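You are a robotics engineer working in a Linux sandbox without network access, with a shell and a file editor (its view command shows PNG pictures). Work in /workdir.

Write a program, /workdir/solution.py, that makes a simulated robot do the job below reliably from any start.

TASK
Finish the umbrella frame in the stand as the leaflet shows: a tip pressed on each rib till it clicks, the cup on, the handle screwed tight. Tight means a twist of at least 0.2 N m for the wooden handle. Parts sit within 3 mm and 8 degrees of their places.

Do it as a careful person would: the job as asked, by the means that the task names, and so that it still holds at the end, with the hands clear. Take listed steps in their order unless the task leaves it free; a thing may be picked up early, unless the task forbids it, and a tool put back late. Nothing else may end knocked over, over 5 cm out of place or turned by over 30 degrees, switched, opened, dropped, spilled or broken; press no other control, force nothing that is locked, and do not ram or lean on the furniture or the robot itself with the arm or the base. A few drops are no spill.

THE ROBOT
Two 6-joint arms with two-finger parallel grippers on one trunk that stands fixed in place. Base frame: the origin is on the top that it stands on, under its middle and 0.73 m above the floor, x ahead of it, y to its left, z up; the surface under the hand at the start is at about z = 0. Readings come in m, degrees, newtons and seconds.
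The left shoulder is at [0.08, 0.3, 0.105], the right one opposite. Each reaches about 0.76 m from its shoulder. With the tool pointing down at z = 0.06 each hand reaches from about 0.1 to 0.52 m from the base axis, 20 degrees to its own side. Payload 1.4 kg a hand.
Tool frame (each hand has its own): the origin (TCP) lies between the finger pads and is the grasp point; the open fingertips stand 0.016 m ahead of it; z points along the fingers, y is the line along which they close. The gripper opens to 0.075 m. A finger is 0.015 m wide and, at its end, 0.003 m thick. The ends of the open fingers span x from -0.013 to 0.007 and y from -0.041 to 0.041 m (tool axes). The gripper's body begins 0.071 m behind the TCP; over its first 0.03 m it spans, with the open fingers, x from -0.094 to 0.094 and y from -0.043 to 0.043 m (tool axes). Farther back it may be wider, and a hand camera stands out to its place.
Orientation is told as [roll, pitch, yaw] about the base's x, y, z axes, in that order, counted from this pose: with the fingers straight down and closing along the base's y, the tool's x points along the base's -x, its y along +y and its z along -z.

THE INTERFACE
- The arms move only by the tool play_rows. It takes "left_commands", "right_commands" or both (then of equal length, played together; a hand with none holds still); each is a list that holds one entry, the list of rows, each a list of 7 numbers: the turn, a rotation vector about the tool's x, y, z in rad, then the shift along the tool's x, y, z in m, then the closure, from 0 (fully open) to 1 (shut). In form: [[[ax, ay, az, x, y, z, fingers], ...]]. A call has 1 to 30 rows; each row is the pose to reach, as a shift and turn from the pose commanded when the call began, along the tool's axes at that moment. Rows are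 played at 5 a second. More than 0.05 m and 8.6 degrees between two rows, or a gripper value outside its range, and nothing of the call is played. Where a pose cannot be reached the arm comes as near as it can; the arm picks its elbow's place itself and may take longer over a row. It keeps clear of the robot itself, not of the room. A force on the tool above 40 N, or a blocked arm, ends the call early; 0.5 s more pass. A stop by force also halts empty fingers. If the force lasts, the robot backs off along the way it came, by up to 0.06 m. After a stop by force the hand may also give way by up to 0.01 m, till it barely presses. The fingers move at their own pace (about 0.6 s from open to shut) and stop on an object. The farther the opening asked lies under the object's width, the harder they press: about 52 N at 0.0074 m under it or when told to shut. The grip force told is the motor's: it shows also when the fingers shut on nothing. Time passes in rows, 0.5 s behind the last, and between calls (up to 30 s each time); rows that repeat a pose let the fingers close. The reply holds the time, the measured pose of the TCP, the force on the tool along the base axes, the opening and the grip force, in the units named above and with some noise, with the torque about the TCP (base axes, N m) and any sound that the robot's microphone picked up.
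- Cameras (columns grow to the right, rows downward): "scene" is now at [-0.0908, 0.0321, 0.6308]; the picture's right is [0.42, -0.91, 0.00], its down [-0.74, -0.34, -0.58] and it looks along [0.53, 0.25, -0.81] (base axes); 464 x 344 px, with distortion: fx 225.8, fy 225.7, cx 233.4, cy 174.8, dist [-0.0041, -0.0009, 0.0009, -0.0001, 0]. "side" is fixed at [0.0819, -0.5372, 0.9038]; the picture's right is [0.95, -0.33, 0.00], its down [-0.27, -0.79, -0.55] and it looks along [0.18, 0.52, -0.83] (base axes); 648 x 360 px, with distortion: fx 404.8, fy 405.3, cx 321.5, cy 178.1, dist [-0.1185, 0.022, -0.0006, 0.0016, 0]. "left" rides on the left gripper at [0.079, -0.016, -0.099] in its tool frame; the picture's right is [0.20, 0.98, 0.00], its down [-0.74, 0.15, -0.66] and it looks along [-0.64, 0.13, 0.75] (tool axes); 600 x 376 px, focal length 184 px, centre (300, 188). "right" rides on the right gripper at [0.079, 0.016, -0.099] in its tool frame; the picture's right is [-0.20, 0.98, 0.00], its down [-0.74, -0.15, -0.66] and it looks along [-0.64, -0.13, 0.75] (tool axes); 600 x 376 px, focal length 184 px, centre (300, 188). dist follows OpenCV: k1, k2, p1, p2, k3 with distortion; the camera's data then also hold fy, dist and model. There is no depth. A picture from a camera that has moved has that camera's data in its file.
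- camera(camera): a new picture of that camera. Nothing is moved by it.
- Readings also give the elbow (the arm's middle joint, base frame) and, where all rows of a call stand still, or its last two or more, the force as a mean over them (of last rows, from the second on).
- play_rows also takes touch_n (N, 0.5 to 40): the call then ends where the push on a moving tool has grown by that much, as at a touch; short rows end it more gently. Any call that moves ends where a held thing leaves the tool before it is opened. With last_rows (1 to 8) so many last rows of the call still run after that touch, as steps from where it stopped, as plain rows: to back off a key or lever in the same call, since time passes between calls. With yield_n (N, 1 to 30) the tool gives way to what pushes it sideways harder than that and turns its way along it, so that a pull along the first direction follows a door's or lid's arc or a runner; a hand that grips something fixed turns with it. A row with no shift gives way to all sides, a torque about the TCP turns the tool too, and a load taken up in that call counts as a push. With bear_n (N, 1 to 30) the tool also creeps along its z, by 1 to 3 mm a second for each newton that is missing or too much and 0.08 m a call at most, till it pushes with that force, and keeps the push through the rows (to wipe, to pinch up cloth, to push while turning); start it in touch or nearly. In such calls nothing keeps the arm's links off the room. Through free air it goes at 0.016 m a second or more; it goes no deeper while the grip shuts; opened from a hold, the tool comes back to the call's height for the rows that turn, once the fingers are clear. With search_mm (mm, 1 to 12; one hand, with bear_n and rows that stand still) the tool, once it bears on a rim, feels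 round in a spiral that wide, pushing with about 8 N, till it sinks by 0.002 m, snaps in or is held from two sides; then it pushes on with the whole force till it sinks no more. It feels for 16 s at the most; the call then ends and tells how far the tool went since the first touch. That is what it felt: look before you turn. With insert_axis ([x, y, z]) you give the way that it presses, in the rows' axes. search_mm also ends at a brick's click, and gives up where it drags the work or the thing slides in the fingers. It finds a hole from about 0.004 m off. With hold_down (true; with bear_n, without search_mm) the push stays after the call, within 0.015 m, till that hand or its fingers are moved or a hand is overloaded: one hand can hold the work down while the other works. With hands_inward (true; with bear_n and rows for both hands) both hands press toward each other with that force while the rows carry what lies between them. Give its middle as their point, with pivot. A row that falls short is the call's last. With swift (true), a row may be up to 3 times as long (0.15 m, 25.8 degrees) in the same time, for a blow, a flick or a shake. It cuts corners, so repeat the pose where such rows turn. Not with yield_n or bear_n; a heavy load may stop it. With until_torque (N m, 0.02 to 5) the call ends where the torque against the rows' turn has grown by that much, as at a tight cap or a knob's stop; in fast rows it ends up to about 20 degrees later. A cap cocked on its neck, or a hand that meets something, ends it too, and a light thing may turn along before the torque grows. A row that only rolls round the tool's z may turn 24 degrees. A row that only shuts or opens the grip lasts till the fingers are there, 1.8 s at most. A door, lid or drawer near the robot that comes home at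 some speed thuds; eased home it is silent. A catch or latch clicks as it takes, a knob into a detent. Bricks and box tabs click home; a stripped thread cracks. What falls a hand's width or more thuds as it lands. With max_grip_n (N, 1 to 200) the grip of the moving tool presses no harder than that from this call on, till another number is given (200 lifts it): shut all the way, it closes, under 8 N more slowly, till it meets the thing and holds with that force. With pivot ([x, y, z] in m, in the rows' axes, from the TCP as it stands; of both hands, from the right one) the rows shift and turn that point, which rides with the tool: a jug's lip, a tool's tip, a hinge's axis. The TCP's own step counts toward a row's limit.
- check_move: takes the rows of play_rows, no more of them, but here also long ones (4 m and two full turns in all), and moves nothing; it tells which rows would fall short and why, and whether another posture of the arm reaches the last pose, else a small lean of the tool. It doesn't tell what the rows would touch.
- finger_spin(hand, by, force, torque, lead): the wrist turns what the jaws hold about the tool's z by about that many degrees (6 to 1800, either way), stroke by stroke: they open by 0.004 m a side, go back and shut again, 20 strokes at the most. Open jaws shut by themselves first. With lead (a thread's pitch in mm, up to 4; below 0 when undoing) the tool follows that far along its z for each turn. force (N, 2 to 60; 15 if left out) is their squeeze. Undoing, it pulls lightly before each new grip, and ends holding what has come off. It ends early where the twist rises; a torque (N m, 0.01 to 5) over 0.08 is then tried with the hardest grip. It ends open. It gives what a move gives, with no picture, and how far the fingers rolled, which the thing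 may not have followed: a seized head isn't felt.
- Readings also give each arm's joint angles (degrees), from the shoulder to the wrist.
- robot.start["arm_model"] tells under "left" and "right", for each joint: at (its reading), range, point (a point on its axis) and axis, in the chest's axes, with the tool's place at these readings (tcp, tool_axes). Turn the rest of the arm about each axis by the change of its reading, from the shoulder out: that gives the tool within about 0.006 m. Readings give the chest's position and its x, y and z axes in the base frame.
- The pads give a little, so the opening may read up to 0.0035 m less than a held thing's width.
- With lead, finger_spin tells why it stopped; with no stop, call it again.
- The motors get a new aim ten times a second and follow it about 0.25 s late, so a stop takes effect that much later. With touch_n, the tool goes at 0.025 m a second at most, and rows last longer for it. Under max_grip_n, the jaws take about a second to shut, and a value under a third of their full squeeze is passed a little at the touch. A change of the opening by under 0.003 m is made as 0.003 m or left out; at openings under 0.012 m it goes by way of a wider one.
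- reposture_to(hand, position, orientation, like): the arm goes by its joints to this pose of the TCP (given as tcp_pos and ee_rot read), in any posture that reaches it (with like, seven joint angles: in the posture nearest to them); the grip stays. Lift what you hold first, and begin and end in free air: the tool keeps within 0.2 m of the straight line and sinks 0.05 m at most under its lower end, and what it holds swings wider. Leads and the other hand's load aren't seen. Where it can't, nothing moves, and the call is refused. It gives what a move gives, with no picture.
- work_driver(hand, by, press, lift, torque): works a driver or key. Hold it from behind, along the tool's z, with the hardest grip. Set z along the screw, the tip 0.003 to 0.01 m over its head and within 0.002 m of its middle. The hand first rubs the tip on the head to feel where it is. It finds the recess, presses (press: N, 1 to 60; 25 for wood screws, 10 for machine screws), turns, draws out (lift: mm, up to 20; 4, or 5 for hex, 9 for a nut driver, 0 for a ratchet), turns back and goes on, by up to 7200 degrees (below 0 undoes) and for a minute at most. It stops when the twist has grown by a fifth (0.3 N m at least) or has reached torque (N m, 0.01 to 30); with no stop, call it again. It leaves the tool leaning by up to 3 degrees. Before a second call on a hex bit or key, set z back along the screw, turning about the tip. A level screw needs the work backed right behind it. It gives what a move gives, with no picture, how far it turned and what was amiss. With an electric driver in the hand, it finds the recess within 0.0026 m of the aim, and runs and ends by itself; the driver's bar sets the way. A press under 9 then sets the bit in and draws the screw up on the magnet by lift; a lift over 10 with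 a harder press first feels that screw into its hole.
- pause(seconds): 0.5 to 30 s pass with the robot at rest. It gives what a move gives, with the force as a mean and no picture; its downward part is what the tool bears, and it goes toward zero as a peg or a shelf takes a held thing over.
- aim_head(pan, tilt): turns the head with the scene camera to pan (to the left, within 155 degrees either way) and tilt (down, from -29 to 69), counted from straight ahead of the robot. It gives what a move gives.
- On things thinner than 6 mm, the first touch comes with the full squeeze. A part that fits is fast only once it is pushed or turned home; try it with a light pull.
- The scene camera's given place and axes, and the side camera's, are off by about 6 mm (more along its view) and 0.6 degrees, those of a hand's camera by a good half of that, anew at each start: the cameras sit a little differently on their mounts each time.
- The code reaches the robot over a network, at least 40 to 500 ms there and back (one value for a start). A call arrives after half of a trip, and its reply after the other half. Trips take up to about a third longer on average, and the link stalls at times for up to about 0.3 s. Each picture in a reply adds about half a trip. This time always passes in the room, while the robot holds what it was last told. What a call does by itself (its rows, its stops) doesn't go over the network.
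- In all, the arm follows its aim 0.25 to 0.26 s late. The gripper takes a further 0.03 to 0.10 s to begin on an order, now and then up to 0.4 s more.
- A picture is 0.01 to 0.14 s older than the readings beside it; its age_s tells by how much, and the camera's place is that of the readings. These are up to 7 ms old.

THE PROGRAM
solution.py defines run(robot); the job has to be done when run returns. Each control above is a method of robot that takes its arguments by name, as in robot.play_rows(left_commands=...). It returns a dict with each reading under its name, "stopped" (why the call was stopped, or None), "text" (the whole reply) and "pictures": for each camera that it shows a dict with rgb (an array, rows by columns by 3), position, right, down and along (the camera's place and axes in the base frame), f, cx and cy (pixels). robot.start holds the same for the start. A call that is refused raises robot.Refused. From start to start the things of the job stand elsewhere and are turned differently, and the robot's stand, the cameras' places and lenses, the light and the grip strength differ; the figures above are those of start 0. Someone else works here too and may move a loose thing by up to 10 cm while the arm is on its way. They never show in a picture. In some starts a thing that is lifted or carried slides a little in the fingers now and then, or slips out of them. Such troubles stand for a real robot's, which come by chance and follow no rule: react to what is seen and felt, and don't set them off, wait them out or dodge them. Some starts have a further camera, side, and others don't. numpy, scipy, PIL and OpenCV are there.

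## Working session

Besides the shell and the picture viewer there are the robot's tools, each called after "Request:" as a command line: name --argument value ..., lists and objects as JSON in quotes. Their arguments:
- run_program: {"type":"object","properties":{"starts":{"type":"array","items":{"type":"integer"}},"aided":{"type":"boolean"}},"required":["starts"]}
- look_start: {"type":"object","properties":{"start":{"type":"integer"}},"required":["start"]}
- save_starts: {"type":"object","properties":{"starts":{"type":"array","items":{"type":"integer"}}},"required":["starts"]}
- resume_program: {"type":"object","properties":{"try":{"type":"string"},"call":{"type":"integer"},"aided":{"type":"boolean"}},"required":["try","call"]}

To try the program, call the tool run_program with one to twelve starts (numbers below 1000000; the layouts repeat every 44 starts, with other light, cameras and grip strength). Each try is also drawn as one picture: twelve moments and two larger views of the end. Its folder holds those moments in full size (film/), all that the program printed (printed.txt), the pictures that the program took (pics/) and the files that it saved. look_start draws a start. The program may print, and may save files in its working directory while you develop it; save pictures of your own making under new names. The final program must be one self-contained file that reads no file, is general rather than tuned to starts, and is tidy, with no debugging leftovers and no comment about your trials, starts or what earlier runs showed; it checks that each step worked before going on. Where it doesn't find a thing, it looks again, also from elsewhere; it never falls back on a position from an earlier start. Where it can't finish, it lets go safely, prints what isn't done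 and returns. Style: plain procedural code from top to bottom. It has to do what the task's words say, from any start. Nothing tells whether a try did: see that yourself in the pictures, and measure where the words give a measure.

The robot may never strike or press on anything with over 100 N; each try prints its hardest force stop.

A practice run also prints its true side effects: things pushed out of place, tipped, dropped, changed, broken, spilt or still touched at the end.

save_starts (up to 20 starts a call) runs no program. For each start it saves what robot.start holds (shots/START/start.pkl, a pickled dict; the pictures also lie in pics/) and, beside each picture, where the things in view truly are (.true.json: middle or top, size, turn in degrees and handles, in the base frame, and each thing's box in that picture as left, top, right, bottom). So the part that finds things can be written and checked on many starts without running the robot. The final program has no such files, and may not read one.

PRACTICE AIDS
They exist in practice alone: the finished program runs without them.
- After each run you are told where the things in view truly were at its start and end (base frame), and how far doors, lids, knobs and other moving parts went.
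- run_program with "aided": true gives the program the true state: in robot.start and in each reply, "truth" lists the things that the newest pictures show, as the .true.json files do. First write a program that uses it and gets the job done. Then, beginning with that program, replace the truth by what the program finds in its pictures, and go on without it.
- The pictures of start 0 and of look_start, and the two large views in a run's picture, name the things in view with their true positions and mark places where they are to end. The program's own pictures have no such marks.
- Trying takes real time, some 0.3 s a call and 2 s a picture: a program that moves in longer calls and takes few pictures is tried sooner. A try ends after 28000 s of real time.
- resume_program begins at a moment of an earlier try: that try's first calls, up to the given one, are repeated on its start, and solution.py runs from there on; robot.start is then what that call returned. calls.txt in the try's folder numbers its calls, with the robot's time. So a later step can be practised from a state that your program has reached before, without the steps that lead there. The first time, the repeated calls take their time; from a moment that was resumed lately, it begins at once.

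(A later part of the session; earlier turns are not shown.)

```bash
cd /workdir; cat src/55_find* src/58_survey*
```

```text
# ---------------------------------------------------------------- finding things

COUNT = {"tip": 8, "cup": 1, "handle": 1}
LYING = [math.cos(rise) * heading(yaw) + math.sin(rise) * UP for rise in np.radians([0, -22, 22]) for yaw in np.arange(20) * math.pi / 10]
STANDING = [UP] + [math.cos(0.42) * UP + math.sin(0.42) * heading(yaw) for yaw in np.arange(8) * math.pi / 4]


def ramp(x, low, high):
    return np.clip((x - low) / (high - low), 0, 1)


def level_grid(low, high, step, z=0.0):
    x, y = np.meshgrid(np.arange(low[0], high[0], step), np.arange(low[1], high[1], step), indexing="ij")
    return np.dstack([x, y, np.full(x.shape, z)])


def behind_fingers(eye, points, p, R, width):
    eye, sight = (eye - p) @ R, (points - eye) @ R
    hidden = np.zeros(len(points), bool)
    for side, (beyond, end) in itertools.product((-1, 1), ((0.0012, 0.017), (0.005, 0.014), (0.012, -0.016), (0.022, -0.045))):
        t = (side * (width / 2 + beyond) - eye[1]) / (sight[:, 1] + 1e-9)
        x, z = eye[0] + t * sight[:, 0], eye[2] + t * sight[:, 2]
        hidden |= (t > 0) & (t < 1) & (x < 0.0085) & (z < end) & (z > -0.075) & (x > z - 0.025)
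    return hidden


def visible(view, points):
    """Which points are in the picture and not behind an arm, the frame or the leaflet."""
    eye, flat = view["p"], points.reshape(-1, 3)
    shaft = [(0, 0, z, 0.014) for z in np.arange(0.03, 0.15, 0.02)]
    balls = np.vstack([view["arms"], np.vstack([CAGE[:40], shaft]) + np.r_[WORLD["stand"], 0], frame_balls(view.get("target"))])
    balls = balls[np.linalg.norm(balls[:, :3] - eye, axis=1) > balls[:, 3] + 0.03].astype(np.float32)
    shown = inside(view, project(view, flat)) & ((flat - eye) @ view["R"][:, 2] > 0.02)
    sight, centres = (flat[shown] - eye).astype(np.float32), balls[:, :3] - eye.astype(np.float32)
    far = np.linalg.norm(sight, axis=1, keepdims=True)
    along = sight / far @ centres.T
    hidden = ((along > np.sqrt((centres ** 2).sum(1) - balls[:, 3] ** 2)) & (along < far)).any(1)
    for hand in view["hands"].values():
        hidden |= behind_fingers(eye, flat[shown], *hand)
    if "leaflet" in WORLD:
        planes = leaflet_solid()[:5]
        toward, outside = sight @ planes[:, :3].T, planes[:, :3] @ eye - planes[:, 3] - 0.004
        t = -outside / (toward + 1e-9)
        hidden |= np.where(toward < 0, t, 0).max(1) < np.where(toward > 0, t, 1).min(1).clip(max=1)
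    shown[shown] = ~hidden
    return shown.reshape(points.shape[:-1])


def colours(view):
    """How much each pixel looks like each thing, going by its colour against the table's."""
    if "colours" not in view:
        grid = level_grid((0.0, -0.45), (0.6, 0.55), 0.012)
        logs = np.log(view["rgb"] + 6)
        below = sample(logs, project(view, grid))[visible(view, grid)]
        if len(below) > 150:
            green = 2 * below[:, 1] - below[:, 0] - below[:, 2]
            WORLD["table"][view["camera"]] = np.median(below[np.abs(green - np.percentile(green, 75)) < 0.04], 0)
        logs = logs - WORLD["table"].get(view["camera"], np.log(np.float32([135, 149, 130])))
        red, blue, light = logs[..., 0] - logs[..., 1], logs[..., 2] - logs[..., 1], logs[..., 1]
        view["colours"] = dict(
            table=ramp(np.hypot(red, blue), 0.1, 0.05), board=ramp(np.hypot(red - 0.33, blue + 0.23), 0.19, 0.11),
            cup=ramp(np.hypot(red - 0.09, blue - 0.105), 0.09, 0.05) * ramp(light, -0.65, -0.35),
            tip=ramp(red + 0.6 * blue, 0.33, 0.62),
            handle=ramp(red, 0.12, 0.2) * ramp(red, 0.75, 0.55) * ramp(light, -0.1, -0.35) * ramp(red + 1.3 * blue, 0.04, 0.13))
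    return view["colours"]


def seen_as(view, kind, points):
    return sample(colours(view)[kind], project(view, points))


def find_wall(view):
    """How far ahead the table ends."""
    grid = level_grid(WORLD["stand"][:2] + 0.1, WORLD["stand"][:2] + (0.6, 0.35), 0.005)
    shown = visible(view, grid)
    table = ((seen_as(view, "table", grid) - 0.4) * shown).sum(1)
    return float(grid[np.cumsum(table).argmax(), 0, 0])


def find_leaflet(views, near, reach, step):
    """The leaflet's front left corner and the way it leans, and how well its lower edges show there."""
    corners = level_grid(near[:2] - reach, near[:2] + reach, step).reshape(-1, 1, 3)
    best = (-1.0, None)
    for yaw in np.radians(np.arange(-16, 16.1, 1)):
        along, rising = heading(yaw - math.pi / 2), heading(yaw) * math.sin(LEAFLET_LEAN) + UP * math.cos(LEAFLET_LEAN)
        edges = [(along * s, rising) for s in np.linspace(0.01, LEAFLET_WIDTH - 0.01, 14)]
        edges += [(along * s + rising * h, along * way) for h in (0.01, 0.03, 0.05) for s, way in ((0, 1), (LEAFLET_WIDTH, -1))]
        points, inward = np.array(edges).transpose(1, 0, 2)
        score = np.mean([sum(seen_as(view, "table", corners + points - d * inward) - seen_as(view, "table", corners + points + d * inward)
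                             for d in (0.004, 0.01)).mean(1) for view in views], 0) / 2
        best = max(best, (float(score.max()), (corners[score.argmax(), 0], float(yaw))), key=lambda b: b[0])
    return best[1], best[0]


def find_boards(views, low, high, step, boards):
    """Fits the boards (size, yaws to try, where it was last seen or None) to the wood that the views show."""
    grid = level_grid(low, high, step)
    wood, weight = np.zeros(grid.shape[:2], np.float32), np.full(grid.shape[:2], 0.3, np.float32)
    for view in views:
        shown = visible(view, grid[::2, ::2] + UP * 0.006).repeat(2, 0).repeat(2, 1)[:grid.shape[0], :grid.shape[1]]
        footprint = np.minimum(*(seen_as(view, "board", grid + UP * z) for z in (0.001, BOARD_TOP)))
        table = np.maximum(*(seen_as(view, "table", grid + UP * z) for z in (0.001, BOARD_TOP)))
        wood, weight = wood + shown * (footprint - table), weight + shown
    wood, found = (wood / weight).astype(np.float32), []
    for size, yaws, last in boards:
        half = int((math.hypot(*size) / 2 + 0.012) / step)
        around, best = level_grid((-half, -half), (half + 0.5, half + 0.5), 1)[..., :2] * step, (-1.0, None)
        for yaw in yaws:
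            out = (np.abs(around @ rz(yaw)[:2, :2]) - np.array(size) / 2).max(2)
            kernel = (np.clip(-out / step, -0.5, 0.5) * np.where(out > 0, out < 0.012, 0.25 + 0.75 * (out > -0.012))).astype(np.float32)
            score = cv2.filter2D(wood, -1, kernel / np.abs(kernel).sum(), borderType=cv2.BORDER_CONSTANT)
            if last:
                score = score - 60 * (((grid - last["centre"]) ** 2).sum(2) + (0.1 * (yaw - last["yaw"])) ** 2)
            centre = grid.reshape(-1, 3)[score.argmax()]
            best = max(best, (float(score.max()), dict(centre=centre, yaw=float(yaw), size=size)), key=lambda b: b[0])
        found.append(dict(best[1], score=best[0]))
        wood[(np.abs((grid - best[1]["centre"]) @ rz(best[1]["yaw"]))[..., :2] < np.array(size) / 2).all(2)] = 0
    return found


def skin_balls(kind, axis):
    """Balls about a part's middle that fill what shows in its own colour; the cup's wall mirrors the table."""
    if kind != "cup":
        return part_balls(dict(kind=kind, base=-axis * SHAPES[kind]["height"] / 2, axis=axis))
    return np.array([(*(turn_onto(UP, axis) @ (0.0135 * heading(a) + UP * 0.0075)), 0.0055) for a in np.arange(12) * math.pi / 6])


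def resting(kind, axis, middles):
    """The height of a part's middle where it rests with this axis on what is under it."""
    points = (skin(kind)[::2, ::4, :3].reshape(-1, 3) - UP * SHAPES[kind]["height"] / 2) @ turn_onto(UP, axis).T
    points = points[np.argsort(points[:, 2])]
    points = points[np.unique(np.round(points[:, :2] / SHAPES[kind]["height"] * 4) @ [1, 100], return_index=True)[1]]
    return (support_under(middles[:, None] + points) - points[:, 2]).max(1)


def match_part(views, images, kind, seed):
    """The poses near a seed in which a resting part's silhouette best covers its colour, the best first."""
    shape = SHAPES[kind]
    step = 0.0012 if kind == "tip" else 0.0022
    half, reach = int(shape["height"] * 0.5 / step + 8), 11
    half += 6 * (kind == "cup")
    middles = level_grid(seed[:2] - reach * step, seed[:2] + reach * step, step).reshape(-1, 3)
    axes = STANDING if kind == "cup" else [UP] + LYING[:None if support_under(seed + 0.04 * np.array(LYING[:20])).any() else 20]
    placed = [middles + np.outer(resting(kind, axis, middles), UP) for axis in axes]
    scores, weight = np.zeros((len(axes), len(middles))), 0.05
    for view, image in zip(views, images):
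        u = unit(np.cross(seed - view["p"], view["R"][:, 1]))
        frame = np.array([u, unit(np.cross(seed - view["p"], u))])
        size = half + 3 * reach
        plane = level_grid((-size, -size), (size + 0.5, size + 0.5), 1)[..., :2] * step
        shown = visible(view, (seed + plane @ frame)[::3, ::3]).repeat(3, 0).repeat(3, 1)[:2 * size + 1, :2 * size + 1]
        share = shown[size - half:size + half, size - half:size + half].mean()
        if share < 0.3:
            continue
        patch = sample(image, project(view, seed + plane @ frame))
        inner, trust = plane[3 * reach:-3 * reach, 3 * reach:-3 * reach], min(1.0, 0.25 / norm(seed - view["p"]))
        weight += trust * share
        for i, axis in enumerate(axes):
            balls = skin_balls(kind, axis)
            out = (np.linalg.norm(inner[:, :, None] - balls[:, :3] @ frame.T, axis=3) - balls[:, 3]).min(2)
            within, rim = ramp(out, step / 2, -step / 2), ramp(out, -step / 2, step / 2) * (out < 3.5 * step)
            response = cv2.filter2D(patch * shown, -1, within / within.sum()) - cv2.filter2D(patch, -1, rim / rim.sum())
            scores[i] += trust * sample(response, ((placed[i] - seed) @ frame.T / step + size)[:, ::-1])
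    poses = []
    for axis, points, score in zip(axes, placed, scores / weight):
        score = score - 0.3 * np.abs(points[:, 2] - points[:, 2].min()) - 0.04 * (0.1 < abs(axis[2]) < 0.95)
        poses.append(dict(kind=kind, base=points[score.argmax()] - axis * shape["height"] / 2, axis=axis, score=float(score.max())))
    return sorted(poses, key=lambda pose: -pose["score"])


def find_parts(views, kind, low, high, most):
    """The parts of one kind that the views show within a rectangle of the table, each as a list of likely poses."""
    images = [colours(view)[kind].copy() for view in views]
    step, size = (0.003, 0.003) if kind == "tip" else (0.005, 0.008)
    grid = level_grid(low, high, step)
    grid[..., 2] = support_under(grid) + {"tip": 0.006, "cup": 0.016, "handle": 0.015}[kind]
    pixels = [project(view, grid) for view in views]
    shown = [visible(view, grid[::2, ::2]).repeat(2, 0).repeat(2, 1)[:grid.shape[0], :grid.shape[1]] for view in views]
    untried, found = (grid[..., 0] < WORLD["wall"] - 0.02), []
    for _ in range(most + 4):
        evidence = sum(s * sample(image, uv) for s, image, uv in zip(shown, images, pixels)) / (sum(shown) + 0.2)
        evidence = cv2.GaussianBlur(evidence.astype(np.float32), (0, 0), size / step) * untried
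        if evidence.max() < 0.12:
            break
        seed = grid.reshape(-1, 3)[evidence.argmax()]
        poses = match_part(views, images, kind, seed)
        untried &= np.linalg.norm(grid - seed, axis=2) > 2.5 * size
        if poses[0]["score"] > {"tip": 0.14, "cup": 0.25, "handle": 0.25}[kind]:
            found.append(poses)
            for view, image in zip(views, images):
                for ball in skin_balls(kind, poses[0]["axis"]) + np.r_[middle_of(poses[0]), 0]:
                    radius = (ball[3] + 0.003) * view["f"][0] / max((ball[:3] - view["p"]) @ view["R"][:, 2], 0.03)
                    cv2.circle(image, tuple(np.clip(project(view, ball[:3]), -1e4, 1e4).round().astype(int)), int(radius + 1.5), 0, -1)
    return sorted(found, key=lambda poses: -poses[0]["score"])[:most]


def refine(views, poses):
    """The best of a part's likely poses once their outlines are fitted to close views."""
    tried = [poses[0]] + [next((p for p in poses if p["axis"] @ poses[0]["axis"] < -0.8), poses[1])]
    fits = [fit_part(views, pose, (0.005, 0.005, 0.004, 0.25), (4, 3, 2, 1.5, 1, 1)) for pose in tried]
    log("      refine", poses[0]["kind"], [(round(p["score"], 2), np.round(s, 2).tolist()) for p, s in fits])  #dbg
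    part, scores = max(fits, key=lambda fit: np.mean(fit[1]) + fit[0]["score"])
    return dict(part, fit=scores[-1], rests=middle_of(poses[0])[2])


# ---------------------------------------------------------------- keeping track of things

def update_parts(views, low, high, close):
    """Puts what the views show within a rectangle of the table in place of what was known there."""
    def within(part):
        return (low < middle_of(part)[:2]).all() and (middle_of(part)[:2] < high).all()

    for kind in COUNT:
        loose = COUNT[kind] - (len(WORLD["tipped"]) if kind == "tip" else kind in WORLD["on stud"])
        loose -= sum(arm["held"] is not None and arm["held"]["kind"] == kind for arm in ARM.values())
        known = [part for part in WORLD["parts"] if part["kind"] == kind]
        found = [refine(views, poses) if close else poses[0] for poses in find_parts(views, kind, low, high, loose)] if loose else []
        found = [part for part in found if part["score"] > 0.5 or all(norm(middle_of(part) - spot) > 0.02 for spot in WORLD["refuted"])]
        unseen = [part for part in known if all(norm(middle_of(part) - middle_of(new)) > 0.015 for new in found)
                  and not (within(part) and visible(views[-1], part_balls(part)[:, :3] + UP * 0.005).mean() > 0.7 and close)]
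        kept = sorted(found + [dict(part, score=part["score"] * 0.97) for part in unseen], key=lambda part: -part["score"])[:loose]
        WORLD["parts"] = [part for part in WORLD["parts"] if part["kind"] != kind] + kept


def survey(views):
    """Finds the boards and the loose parts on the whole table."""
    low, high = np.array([-0.05, -0.55]), np.array([WORLD["wall"], 0.6])
    WORLD["boards"] = find_boards(views, low, high, 0.003, [(size, np.radians(np.arange(-90, 90, 2)), None) for size in BOARD_SIZES])
    update_parts(views, low, high, close=False)
    for b in WORLD["boards"]: log("board", mm(b["centre"]), round(b["yaw"] / DEG), round(b["score"], 2))  #dbg
    for p in WORLD["parts"]: log("  part", show(p))  #dbg


def overview(pan=0, tilt=55):
    """A picture from the head, placed by the stand."""
    take(LINK["robot"].aim_head(pan=pan, tilt=tilt))
    view = picture_from("scene")
    fitted, score = fit_to_stand(view, WORLD["stand"], (0.007, 0.011))
    return fitted if score > 0.15 else view


def inspect(views, spot):
    """Renews what is known of the things near a spot from close views, and levels the arm by the part that lies there."""
    low, high, side = spot[:2] - 0.075, spot[:2] + 0.075, views[-1]["side"]
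    update_parts(views, low, high, close=True)
    part = min((part for part in WORLD["parts"] if part.get("fit", 0) > 0.1), key=lambda part: norm(middle_of(part) - spot), default=None)
    if part and norm(middle_of(part) - spot) < 0.03:
        error = float(np.clip(part["rests"] - middle_of(part)[2], -0.008, 0.008))
        ARM[side]["cal"][8] += error
        views = [moved(view, UP * error) for view in views]
        for near in WORLD["parts"]:
            if "rests" in near:
                near["base"] = near["base"] + UP * error
        log("   level", mm(error))  #dbg
    for near in WORLD["parts"]:
        near.pop("rests", None)
    for i, board in enumerate(WORLD["boards"]):
        if (np.abs((spot - board["centre"]) @ rz(board["yaw"]))[:2] - np.array(board["size"]) / 2).max() < 0.04:
            tried = (board["size"], board["yaw"] + np.radians(np.arange(-5, 5.1, 1)), board)
            WORLD["boards"][i] = find_boards(views, board["centre"][:2] - 0.14, board["centre"][:2] + 0.14, 0.0015, [tried])[0]
            log("   board moved", mm(WORLD["boards"][i]["centre"] - board["centre"]), round((WORLD["boards"][i]["yaw"] - board["yaw"]) / DEG))  #dbg


def view_of(side, spot):
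    """A picture of a spot on the table from above, or None where this hand can't get there."""
    room, found = obstacles(), []
    for turn, lean, height, short in itertools.product((0, -0.6, 0.6, -1.2, 1.2), (-0.4, 0, 0.4), (0.1, 0.16, 0.24), (0.0, 0.08, 0.16)):
        yaw = yaw_of(spot - arm_base(side)) + turn
        q = joints_for(side, spot - short * heading(yaw) + UP * height, tool_axes(yaw, lean))
        if comfort(side, q, WIDEST, room) >= 1:
            p, R = true_pose(side, q)
            sight = spot - p - R @ ARM[side]["mount"][0]
            if angle_between(sight, R @ ARM[side]["mount"][1][:, 2]) < 32 * DEG:
                found.append((norm(sight) + 0.2 * angle_between(sight, -UP) + 0.04 * RANDOM.random(), q))
    for _, q in sorted(found, key=lambda f: f[0])[:2]:
        if travel(side, q, WIDEST):
            return look(side)
    return None


def search(kind, near=None):
    """Looks for a part that isn't where it was: near a spot, from the head, and last with the hands all over the table."""
    def found():
        return any(part["kind"] == kind and part["score"] > 0.2 for part in WORLD["parts"])

    log("SEARCH", kind, near)  #dbg
    for side in SIGN:
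        park(side)
    views = [overview()]
    if near is not None:
        views += filter(None, [view_of("left" if near[1] > 0 else "right", near * [1, 1, 0])])
    survey(views)
    spots = [WORLD["stand"] + (x, y, 0) for x, y in ((0, 0.09), (0, -0.09), (0.17, 0.12), (0.1, -0.2))]
    spots += [np.array([x, y, 0.0]) for x, y in ((0.13, 0.14), (0.13, -0.14), (0.2, 0.36), (0.2, -0.36), (0.45, 0.38), (0.42, -0.38))]
    for spot in spots:
        if found():
            break
        view = view_of("left" if spot[1] > WORLD["stand"][1] else "right", spot)
        if view:
            update_parts([view], spot[:2] - 0.2, spot[:2] + 0.2, close=False)
    return found()


def get_ready():
    """Finds the stand, the room and the parts, and calibrates both arms; tells whether that worked."""
    for side in SIGN:
        raise_arm(side)
    for pan, tilt in ((0, 55), (12, 50), (-12, 60), (0, 40)):
        take(LINK["robot"].aim_head(pan=pan, tilt=tilt))
        scene = picture_from("scene")
        WORLD["stand"], score = find_stand(scene)
        log("stand", mm(WORLD["stand"]), score, truth("frame stand", WORLD["stand"]))  #dbg
        if score > 0.15:
            break
    else:
        return False
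    WORLD["wall"] = find_wall(scene) - 0.005
    WORLD["leaflet"] = find_leaflet([scene], WORLD["stand"] + (0.13, -0.05, 0), 0.12, 0.005)[0]
    views = []
    for side in SIGN:
        views += calibrate_arm(side)
        park(side)
    if min(len(arm["seen"]) for arm in ARM.values()) < 2:
        return False
    views = recentre(views)
    scene = overview()
    WORLD["wall"] = find_wall(scene) - 0.005
    WORLD["leaflet"] = find_leaflet([scene], WORLD["leaflet"][0], 0.03, 0.002)[0]
    survey([scene] + views)
    return True
```

```bash
cd /workdir; cat src/60_plan* src/65_pick* src/70_fit* src/90_run* dev/x3.py
```

```text
# ---------------------------------------------------------------- choosing grasps and poses

PAD_POINT = np.array([-0.001, 0.0, 0.006])
APPROACH, HOVER = 0.04, 0.016
SKEWS = (-13, 13, -27, 27, -40, 40, 77, 90, 103)


def comfort(side, q, opening, room, held=None, fingers=True):
    """How far a pose is from obstacles and from the joints' ends: 1 at best, under 0 where it can't be taken."""
    free = (slack(q) - 3 * DEG) / (15 * DEG)
    return free if free < 0 else min(1.0, free, (clearance(side, q, opening, room, held, fingers) - 0.003) / 0.012)


def is_standing(part):
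    return part["axis"][2] > 0.75


def grasp_axes(part, skew):
    """Tool axes for taking a part, each with how much it is to be preferred; skew turns the jaws from square across it."""
    axis = part["axis"]
    if abs(axis[2]) > 0.75:
        tilt = turn_onto(UP, axis * np.sign(axis[2]))
        return [(tilt @ rz(yaw * DEG) @ rx(skew * DEG) @ tool_axes(0, lean * DEG), 1 - abs(lean - 28) / 150)
                for yaw in range(0, 360, 15) for lean in (-30, -15, 0, 18, 28, 40) if abs(skew) < 20]
    tilt = turn_onto(heading(yaw_of(axis)), axis) if abs(skew) > 60 else np.eye(3)
    return [(tilt @ rz(yaw_of(axis) + flip + skew * DEG) @ rx(roll * DEG) @ tool_axes(0, lean * DEG), 1 - abs(lean + 5) / 150 - abs(roll) / 50)
            for flip in (0, math.pi) for lean in range(-35, 46, 10) for roll in ((0, -12, 12, -24, 24) if abs(skew) < 20 else (0,))]


def grasp_with(part, R, room):
    """The pose with these axes that has the part between the pads and the fingers clear of what is under and around it."""
    by_ends = abs(part["axis"] @ R[:, 1]) > 0.9
    for pad, spare, margin, merit in ((0.0, 0.011, 0.003, 1.0), (0.0, 0.008, 0.0015, 0.6), (0.003, 0.006, 0.0008, 0.3), (0.0, 0.0045, 0.0002, 0.2)):
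        p = (middle_of(part) if by_ends else grip_point(part)) - R @ (PAD_POINT + [pad, 0, 0])
        x, y, z, r = part_balls(in_tool(part, p, R)).T
        between = (x - r < 0.007) & (x + r > -0.015) & (z - r < 0.016)
        low, high = (y - r)[between].min(), (y + r)[between].max()
        p, opening = p + R[:, 1] * (low + high) / 2, min(high - low + spare, WIDEST)
        balls = np.vstack([fingers_at(p, R, opening), fingers_at(p, R, high - low - 0.002)])
        rise = (support_under(balls[:, :3], balls[:, 3] + margin) + balls[:, 3] - balls[:, 2]).max()
        x, _, z = PAD_POINT + [pad, 0, 0] - R[2] * max(rise, 0)
        balls[:, 2] += max(rise, 0)
        if z < 0.0135 and z - 0.0175 < x < 0.0045 and min(gap(balls, room), apart(balls, BODY)) > margin:
            return dict(p=p + UP * max(rise, 0), R=R, opening=opening, touches=rise > -0.001, merit=merit)
    return None


def picks(part, skews=(0,)):
    """The ways in which the arms can pick a part up."""
    around, room, found = obstacles(part, floor=False), obstacles(part), []
    for skew, R, liking in [(skew, *axes) for skew in skews for axes in grasp_axes(part, skew)]:
        sides = [side for side in SIGN if slack(joints_for(side, grip_point(part), R)) > 0]
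        grasp = sides and grasp_with(part, R, around)
        for side in sides if grasp else ():
            low = comfort(side, joints_for(side, grasp["p"], R), grasp["opening"], room, fingers=False)
            for back in (UP, unit(UP * 0.3 - R[:, 2])) if low > 0 else ():
                high = comfort(side, joints_for(side, grasp["p"] + back * APPROACH, R), grasp["opening"], room)
                if high > 0 and gap(fingers_at(grasp["p"] + back * 0.015, R, grasp["opening"]), around) > 0:
                    failures = sum(s == side and norm(p - grasp["p"]) < 0.015 and norm(rotvec(axes.T @ R)) < 17 * DEG
                                   for s, p, axes in WORLD["failed"])
                    merit = liking * (1 - abs(math.sin(2 * skew * DEG)) * 0.6) * (0.1 + min(low, high, grasp["merit"])) * 0.3 ** failures
                    found.append(dict(grasp, part=part, side=side, back=back, skew=skew, merit=merit))
                    break
    return found


def lean_of(held):
    """How far the tool leans when it holds this part upright."""
    return math.atan2(-held["axis"][0], -held["axis"][2])


def over(held, target, yaw, height):
    """The tool pose that holds a part upright on a target's axis, its lower end at this height."""
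    R = tool_axes(yaw, lean_of(held))
    R = turn_onto(R @ held["axis"], UP) @ R
    return top_of(target) * [1, 1, 0] + UP * height - R @ held["base"], R


def installs(side, held, target):
    """The headings under which an arm can put what it holds onto a target, with their merits, the best first."""
    shape, room, found = SHAPES[held["kind"]], obstacles(target), []
    for yaw in np.radians(np.arange(0, 360, 12)):
        low, high = (joints_for(side, *over(held, target, yaw, z)) for z in (shape["seat"], top_of(target)[2] + HOVER + 0.015))
        if min(slack(low), slack(high)) > 0:
            merit = min(comfort(side, q, shape["grip"][1] + 0.012, room) for q in (low, high))
            if merit > 0 and held["kind"] == "tip":
                pressed = bearing(side, low, grip_point(held), 26)
                merit = min(merit, 0.5 + slack(pressed) / (20 * DEG), 0.5 + apart(arm_balls(side, pressed, 0.0)[:HAND_BALLS + 8], BODY) / 0.04)
            if merit > 0:
                found.append((merit + 0.2 * min(slack(low), 0.6) - 0.1 * abs(low[4] - math.pi / 2) * min(merit, 1), yaw))
    return sorted(found, reverse=True)


def install_merit(side, held, target):
    """The best merit of installing a part that is held about like this."""
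    step = round(lean_of(held) / (10 * DEG))
    key = (side, held["kind"], step, target, len(WORLD["tipped"]))
    if key not in WORLD["installs"]:
        axis = tool_axes(0, step * 10 * DEG)[2]
        typical = dict(held, axis=axis, base=PAD_POINT + [0, 0, 0.003] - axis * SHAPES[held["kind"]]["grip"][0])
        WORLD["installs"][key] = max([0.0] + [merit for merit, _ in installs(side, typical, target)])
    return WORLD["installs"][key]


def open_targets(kind):
    """Where a part may go next: the first four tips go on neighbouring ribs."""
    if kind != "tip":
        return ["stud"]
    done = WORLD["tipped"]
    return [k for k in range(8) if k not in done and (not 0 < len(done) < 4 or {(k - 1) % 8, (k + 1) % 8} & done)]


def direct_merit(pick):
    """How good a pick is for taking its part straight to the frame; 0 where that can't be done."""
    held = in_tool(pick["part"], pick["p"], pick["R"])
    return (abs(pick["skew"]) < 20) * pick["merit"] * min(1.0, max(install_merit(pick["side"], held, target) for target in open_targets(held["kind"])))


def is_at(pick):
    p, R = tool(pick["side"])
    return norm(pick["p"] + pick["back"] * APPROACH - p) < 0.025 and norm(rotvec(R.T @ pick["R"])) < 15 * DEG


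def choose(kind):
    """The next pick: lying parts before standing ones, and one that leads straight to the frame before one that doesn't."""
    best, top = None, 0.0
    for part in (part for part in WORLD["parts"] if part["kind"] == kind):
        options = picks(part)
        if max([0.0, *map(direct_merit, options)]) < 0.4:
            options += picks(part, SKEWS)
        for pick in options:
            pick["direct"] = direct_merit(pick) > 0.04
            merit = direct_merit(pick) + 0.1 if pick["direct"] else 0.1 * pick["merit"] * 0.3 ** part.get("shifted", 0)
            merit *= (0.04 if kind == "tip" and is_standing(part) else 1) * (2.5 if is_at(pick) else 1) * min(1.0, part["score"] / 0.4) ** 4
            if merit > top:
                best, top = pick, merit
    return best


def set_downs(side, held, picked):
    """Tool poses that lay the held part on a free spot of the table about as it was picked, with their merits, the best first."""
    axis, room, found = picked @ held["axis"], obstacles(), []
    level = turn_onto(axis, UP * np.sign(axis[2]) if abs(axis[2]) > 0.75 else unit(axis * [1, 1, 0])) @ picked
    for _ in range(600):
        spot, R = np.array([RANDOM.uniform(0.12, 0.55), RANDOM.uniform(-0.42, 0.42), 0.0]), rz(RANDOM.uniform(0, 2 * math.pi)) @ level
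        if support_under(spot, 0.055) == 0 and gap(np.array([[*spot[:2], 0.06, 0.05]]), room) > 0:
            p = spot - R @ middle_of(held) + UP * resting(held["kind"], R @ held["axis"], spot[None])[0]
            merit = min(comfort(side, joints_for(side, p + UP * z, R), 0.05, room, fingers=False) for z in (0.005, APPROACH))
            if merit > 0.2:
                found.append((merit - 0.5 * norm(spot - tool(side)[0]), p, R))
    found = sorted(found, key=lambda f: -f[0])[:40]
    return sorted(((0.1 * merit + max([0.0, *map(direct_merit, picks(in_world(held, p, R)))]), p, R) for merit, p, R in found), key=lambda f: -f[0])


def watch_merit(side, q, target, points):
    """How well this arm's camera would see points of what the other hand holds, across that hand's own view."""
    other = OTHER[side]
    (p, R), (p2, R2) = true_pose(side, q), tool(other)
    eye, own_eye = p + R @ ARM[side]["mount"][0], p2 + R2 @ ARM[other]["mount"][0]
    arms = np.vstack([arm_balls(s, joints, 0.0)[FINGER_BALLS:] for s, joints in ((side, q), (other, joints_now(other)))])
    hands = {side: (p, R, WIDEST), other: (p2, R2, LINK["reply"][other + "_grip_width"])}
    view = dict(ARM[side]["lens"], p=eye, R=R @ ARM[side]["mount"][1], arms=arms, hands=hands, target=target)
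    cross = norm(np.cross(unit((points[0] - eye) * [1, 1, 0]), unit((points[0] - own_eye) * [1, 1, 0])))
    stand = visible(view, stand_sites(eye - WORLD["stand"])[::4, :3] * 1.0 + WORLD["stand"] + unit(eye - WORLD["stand"]) * 0.02).mean()
    return visible(view, points).mean() ** 2 * min(1.0, stand / 0.6) ** 2 * (0.3 + 0.7 * cross) * 0.16 / max(norm(points[0] - eye), 0.16)


def watch_poses(side, target, points):
    """Joint values from which an arm can watch these points, with their merits, the best first."""
    room, found = obstacles(arm=OTHER[side]), []
    for bearing_to, far, rise, aside, lean in itertools.product(np.radians(np.arange(0, 360, 20)), (0.15, 0.19, 0.24), (0.2, 0.5),
                                                                (-0.6, 0, 0.6), (0.55, 0.85)):
        R = tool_axes(bearing_to + aside, lean)
        eye = points[0] - far * (math.cos(rise) * heading(bearing_to) - math.sin(rise) * UP)
        q = joints_for(side, eye - R @ ARM[side]["mount"][0], R)
        if slack(q) > 5 * DEG and clearance(side, q, WIDEST, room) > 0.014:
            found.append((watch_merit(side, q, target, points), q))
    return sorted(found, key=lambda f: -f[0])


# ---------------------------------------------------------------- picking up and setting down

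def still_held(side):
    """Whether the fingers hold anything; if not, the part counts as lost."""
    if ARM[side]["held"] and LINK["reply"][side + "_grip_width"] < 0.003:
        log("   LOST", side, mm(tool(side)[0]))  #dbg
        ARM[side]["held"], WORLD["lost"] = None, tool(side)[0]
        calibrate(side)
    return ARM[side]["held"] is not None


def approach(pick):
    """Goes to where a pick begins, looks at the part from two places, and renews what is known around it."""
    side, R, start = pick["side"], pick["R"], pick["p"] + pick["back"] * APPROACH
    room, views, spot = obstacles(), [], middle_of(pick["part"])
    shifts = [UP * z + R[:, 1] * y + R[:, 0] * x for z, y, x in itertools.product((0.02, 0.05), (-0.05, 0.05, -0.025, 0.025), (0, -0.03, 0.03))]
    first = max((joints_for(side, start + shift, R) for shift in shifts), key=lambda q: comfort(side, q, pick["opening"], room))
    last = joints_for(side, start, R)
    if comfort(side, first, pick["opening"], room) > 0 and travel(side, first, max(pick["opening"], 0.04), [last]):
        views.append(look(side))
    if not travel(side, last, pick["opening"], [joints_for(side, pick["p"], R)]):
        return False
    inspect(views + [look(side)], spot)
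    if all(norm(middle_of(part) - spot) > 0.02 for part in WORLD["parts"] if part["kind"] == pick["part"]["kind"]):
        WORLD["refuted"].append(spot)
        WORLD["lost"] = spot
    return True


def come_down(side, p, R, touch):
    """Lowers the tool onto a pose; where it is to touch the table there, the touch gives the table's true height."""
    if not (settle(side, p + UP * 0.012, R, 0.001, 3) and creep(side, UP * (p[2] - tool(side)[0][2] - 0.006 * touch))):
        return False
    short = tool(side)[0][2] - p[2]
    log("      come down", touch, mm(tool(side)[0] - p), LINK["reply"][side + "_wrist_force"])  #dbg
    if touch and short > -0.004:
        if short < 0.006:
            ARM[side]["cal"][8] -= short
        return creep(side, UP * 0.8 * (0.006 + short))
    return True


def close_on(pick):
    """Brings the fingers round a part, checks by a picture that it is between the pads, and shuts them."""
    side, part, R = pick["side"], pick["part"], pick["R"]
    offset = pick["p"] - grip_point(part)
    if abs(pick["opening"] - ARM[side]["opening"]) > 0.001:
        grip(side, pick["opening"])
    for attempt in range(3):
        p = grip_point(part) + offset
        if attempt and not slide(side, tool(side)[0] + UP * 0.015, R):
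            return None
        if not (slide(side, p + UP * 0.016, R) and come_down(side, p, R, pick["touches"])):
            return None
        shifts = level_grid((-0.012, -0.012), (0.0121, 0.0121), 0.001).reshape(-1, 3)
        part, scores = track([look(side)], [part], shifts, (0.004, 0.004, 0.001, 0.05))
        miss = tool(side)[0] - offset - grip_point(part)
        log("      between", show(part), np.round(scores, 2), "miss", mm(miss @ R))  #dbg
        if scores[0] < 0.08:
            return None
        if norm(miss - R[:, 1] * (miss @ R[:, 1])) < (0.0025 if part["kind"] == "tip" else 0.004) and abs(miss @ R[:, 1]) < 0.004:
            break
    held = in_tool(part, *tool(side))
    return held if grip(side, 0.0, max_grip_n=20 if part["kind"] == "cup" else 200) > 0.004 else None


def held_guesses(held, turns):
    """Ways in which a part may have turned between the pads, about the point where they have it."""
    about = SHAPES[held["kind"]]["height"] / 2 if abs(held["axis"][1]) > 0.9 else SHAPES[held["kind"]]["grip"][0]
    point, square = point_of(held, about) * [1, 0, 1], unit(held["axis"] * [1, 0, 1])
    axes = [held["axis"]] if abs(held["axis"][1]) > 0.9 else [ry(turn) @ square for turn in turns]
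    axes += [unit(square + share * (held["axis"] - square)) for share in (0.5, 1) if 0.1 < abs(held["axis"][1]) < 0.9]
    return [dict(held, axis=axis, base=point - about * axis) for axis in axes]


def see_in_hand(side, views, hand, turns, reach):
    """Fits the held part to views in which the hand has this pose; returns it and how well each view shows it."""
    p, R = hand
    views = [dict(view, hands=dict(view["hands"], **{side: (p, R, LINK["reply"][side + "_grip_width"])})) for view in views]
    shifts = level_grid((-reach, -reach), (reach * 1.01, reach * 1.01), 0.001).reshape(-1, 3)[:, [0, 2, 1]] @ R.T
    return track(views, [in_world(guess, p, R) for guess in held_guesses(ARM[side]["held"], turns)], shifts, (0.002, 0.002, 0.002, 0.1))


def pick_up(pick):
    """Takes a part and lifts it; tells whether the hand then holds it."""
    side, arm = pick["side"], ARM[pick["side"]]
    arm["held"], arm["picked"] = close_on(pick), pick["R"]
    if arm["held"]:
        WORLD["parts"] = [part for part in WORLD["parts"] if part is not pick["part"]]
        arm["held"]["shifted"] = pick["part"].get("shifted", 0)
    else:
        grip(side, pick["opening"])
    p, R = tool(side)
    slide(side, p + UP * 0.014, R)
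    slide(side, p + pick["back"] * APPROACH, R)
    calibrate(side)
    if not still_held(side):
        return False
    part, scores = see_in_hand(side, [look(side)], tool(side), np.radians([0, -10, 10, -20, 20]), 0.004)
    log("   in hand", side, LINK["reply"][side + "_grip_width"], mm(grip_point(arm["held"])), arm["held"]["axis"], "->", mm(grip_point(in_tool(part, *tool(side)))), part["axis"] @ tool(side)[1], np.round(scores, 2))  #dbg
    if scores[0] > 0.1:
        arm["held"].update(in_tool(part, *tool(side)))
    return True


def set_down(side):
    """Lays the held part on a free spot of the table and lets go; tells whether the hand is then empty."""
    arm = ARM[side]
    for merit, p, R in set_downs(side, arm["held"], arm["picked"])[:6]:
        log("   SET DOWN", side, round(merit, 2), mm(p))  #dbg
        if travel(side, joints_for(side, p + UP * APPROACH, R), then=[joints_for(side, p, R)]) and still_held(side):
            slide(side, p + UP * 0.012, R)
            creep(side, UP * (p[2] - tool(side)[0][2] - 0.007))
            if still_held(side):
                part = in_world(arm["held"], p, R)
                WORLD["parts"].append(dict(part, score=0.7, shifted=arm["held"]["shifted"] + 1))
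                arm["held"] = None
                grip(side, min(WIDEST, LINK["reply"][side + "_grip_width"] + 0.018))
                slide(side, p + UP * APPROACH, R)
        if not still_held(side):
            return True
    return False


# ---------------------------------------------------------------- putting parts on the frame

def watch(side, target, elsewhere=False):
    """Brings this arm's camera to where it sees the lower end of what the other hand holds."""
    part = in_world(ARM[OTHER[side]]["held"], *tool(OTHER[side]))
    points = np.array([point_of(part, h) - UP * drop for h in (0.001, 0.007) for drop in (0.012, 0.006)])
    here, options = joints_now(side), watch_poses(side, target, points)
    if elsewhere:
        options = [(merit, q) for merit, q in options if norm(fk(side, q)[0] - fk(side, here)[0]) > 0.05]
    elif ARM[side]["opening"] == WIDEST and options and clearance(side, here, WIDEST, obstacles(arm=OTHER[side])) > 0.01:
        if watch_merit(side, here, target, points) > 0.85 * options[0][0]:
            return True
    log("   watch", side, [round(float(m), 2) for m, q in options[:3]], len(options))  #dbg
    return any(travel(side, q, WIDEST, make_room=False) for merit, q in options[:4])


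def measure_held(side, target, wide):
    """Measures with both hands' cameras, against the stand, where the held part is; tells whether both saw it."""
    own, other = look_at_stand(side), look_at_stand(OTHER[side])
    if not other:
        return False
    if wide:
        for view in filter(None, (own, other)):
            learn_from(view)
    own = own or look(side)
    views = [dict(view, target=target) for view in (own, other)]
    turns, reach = (np.radians(np.arange(-32, 33, 8)), 0.007) if wide else (np.radians([0, -6, 6]), 0.003)
    part, scores = see_in_hand(side, views, own["tool"], turns, reach)
    log("   held", mm(part["base"] - top_of(target)), part["axis"], np.round(scores, 2), "in tool", mm(grip_point(in_tool(part, *tool(side)))), round(lean_of(in_tool(part, *tool(side))) / DEG), "| true", truth_error(part))  #dbg
    if scores[0] < 0.06 or scores[1] < 0.12:
        return False
    ARM[side]["held"].update(in_tool(part, *tool(side)))
    return True


def hover(side):
    """Brings the held part over one of its open places; returns that place and the hand's heading, or None."""
    held = ARM[side]["held"]
    options = [(merit + 0.25 * WORLD["hardness"].get(target, 0), target, yaw) for target in open_targets(held["kind"])
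               for merit, yaw in installs(side, held, target)[:3]]
    for merit, target, yaw in sorted(options, key=lambda option: -option[0])[:5]:
        high, low = (joints_for(side, *over(held, target, yaw, z)) for z in (top_of(target)[2] + HOVER, SHAPES[held["kind"]]["seat"]))
        log("   hover", side, target, round(merit, 2), "yaw", round(yaw / DEG), "lean", round(lean_of(held) / DEG), np.round(np.degrees(high)))  #dbg
        arrived = travel(side, high, then=[low])
        if not still_held(side):
            break
        if arrived:
            return target, yaw
    return None


def line_up(side, target, yaw, tolerance):
    """Sets the held part upright just over its place, as the cameras confirm; tells whether that worked."""
    held, top, wide = ARM[side]["held"], top_of(target), True
    for attempt in range(7):
        if not measure_held(side, target, wide):
            wide = True
            if attempt > 3 or not still_held(side) or not watch(OTHER[side], target, elsewhere=attempt > 0):
                return False
            continue
        wide, part = False, in_world(held, *tool(side))
        miss = part["base"] - top
        if norm(miss[:2]) < tolerance * (1 + 0.15 * attempt) and 0 < miss[2] < 0.007 and part["axis"][2] > math.cos(4 * DEG):
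            return True
        p, R = over(held, target, yaw, top[2] + 0.004)
        if comfort(side, joints_for(side, *over(held, target, yaw, SHAPES[held["kind"]]["seat"])), 0.0, obstacles(target)) < -0.1:
            return False
        if part["axis"][2] < math.cos(4 * DEG) and not slide(side, p + UP * 0.01, R):
            return False
        if not settle(side, p, R, 0.6 * tolerance):
            return False
    return False


def bear_down(side, line, force):
    """Pushes the held part down the vertical through a tool pose with a force; tells how high its lower end then is."""
    held, (p, R) = ARM[side]["held"], line
    q = joints_for(side, np.r_[p[:2], tool(side)[0][2]], R)
    poses = through(side, [bearing(side, q, grip_point(held), force)] * 3, step=0.02, turn=5 * DEG)
    if force > 10 and reachable(side, poses) < 1:
        park(OTHER[side])
    play(side, poses)
    part = in_world(held, *tool(side))
    log("      bear", force, mm(part["base"] - [*(p + R @ held["base"])[:2], 0]), LINK["reply"].get(side + "_mean force"), LINK["reply"][side + "_grip_width"], "| true", truth_error(part))  #dbg
    return part["base"][2]


def back_off(side, opening=None):
    """Takes the push off, lets go if an opening is given, and rises."""
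    play(side, through(side, [joints_now(side)] * 2))
    if opening:
        ARM[side]["held"] = None
        grip(side, opening)
    p, R = tool(side)
    slide(side, p + UP * 0.028, R, step=0.008)


def press_tip(side, target):
    """Feels the tip onto the rib and presses till it clicks; tells whether it went on."""
    line, LINK["heard"] = tool(side), ""
    creep(side, UP * (RIB_TOP - 0.002 - in_world(ARM[side]["held"], *line)["base"][2]))
    for force in (4, 8, 14, 20, 26, 32):
        height = bear_down(side, line, force)
        if "snap" in LINK["heard"] or "click" in LINK["heard"]:
            return True
        if force == 8 and height > RIB_TOP - 0.0012 or not still_held(side):
            return False
    return height < RIB_TOP - 0.005


def sits(side, kind, target):
    """Looks at a place on the frame with this hand; tells how far above its seat the part is, or None if it isn't there."""
    view = look_at_stand(side)
    if not view:
        return None
    shifts = np.outer(np.arange(-0.002, 0.02, 0.001), UP)
    part, scores = track([dict(view, target=target)], [seated(kind, target)], shifts, (0.0004, 0.0004, 0.003, 0.02))
    log("   sits", side, kind, target, mm(part["base"] - seated(kind, target)["base"]), np.round(scores, 2), "| true", truth_error(part))  #dbg
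    return part["base"][2] - SHAPES[kind]["seat"] if scores[0] > 0.15 else None


def fit_tip(side, target, yaw):
    """Presses the held tip on a rib; tells whether it is there."""
    for attempt in range(3):
        if not line_up(side, target, yaw, 0.0007):
            return False
        if press_tip(side, target):
            back_off(side, 0.026)
            sits(OTHER[side], "tip", target)
            WORLD["tipped"].add(target)
            return True
        back_off(side)
        if not still_held(side):
            return False
    return False


# ---------------------------------------------------------------- the job

def fetch(kind):
    """Gets a part of this kind into a hand; returns that hand, or None."""
    inspected = None
    for attempt in range(14):
        pick = choose(kind)
        if pick is None or "lost" in WORLD:
            if not search(kind, WORLD.pop("lost", None)):
                return None
            inspected = None
            continue
        log("PICK", show(pick["part"]), pick["side"], "merit %.2f direct %.2f" % (pick["merit"], direct_merit(pick)), "skew", pick["skew"], "lean", round(lean_of(in_tool(pick["part"], pick["p"], pick["R"])) / DEG), "open", mm(pick["opening"]), "here" if is_at(pick) and inspected == pick["side"] else "")  #dbg
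        if inspected == pick["side"] and is_at(pick):
            inspected = None
            if pick_up(pick):
                return pick["side"]
        elif approach(pick):
            inspected = pick["side"]
            continue
        WORLD["failed"].append((pick["side"], pick["p"], pick["R"]))
    return None


def mount(kind, fit):
    """Fetches a part of this kind and fits it on the frame; tells whether that worked."""
    for attempt in range(6):
        side = fetch(kind)
        if side is None:
            return False
        for _ in range(2):
            place = still_held(side) and hover(side)
            if place and watch(OTHER[side], place[0]) and fit(side, *place):
                return True
        if still_held(side) and not set_down(side):
            return False
    return False
def run(robot):
  try:
    begin(robot)
    get_ready()
    for k in range(3):
        log("=== MOUNT", k, mount("tip", fit_tip))
  except Exception:
    import traceback; log(traceback.format_exc())
  finally:
    dump()
```

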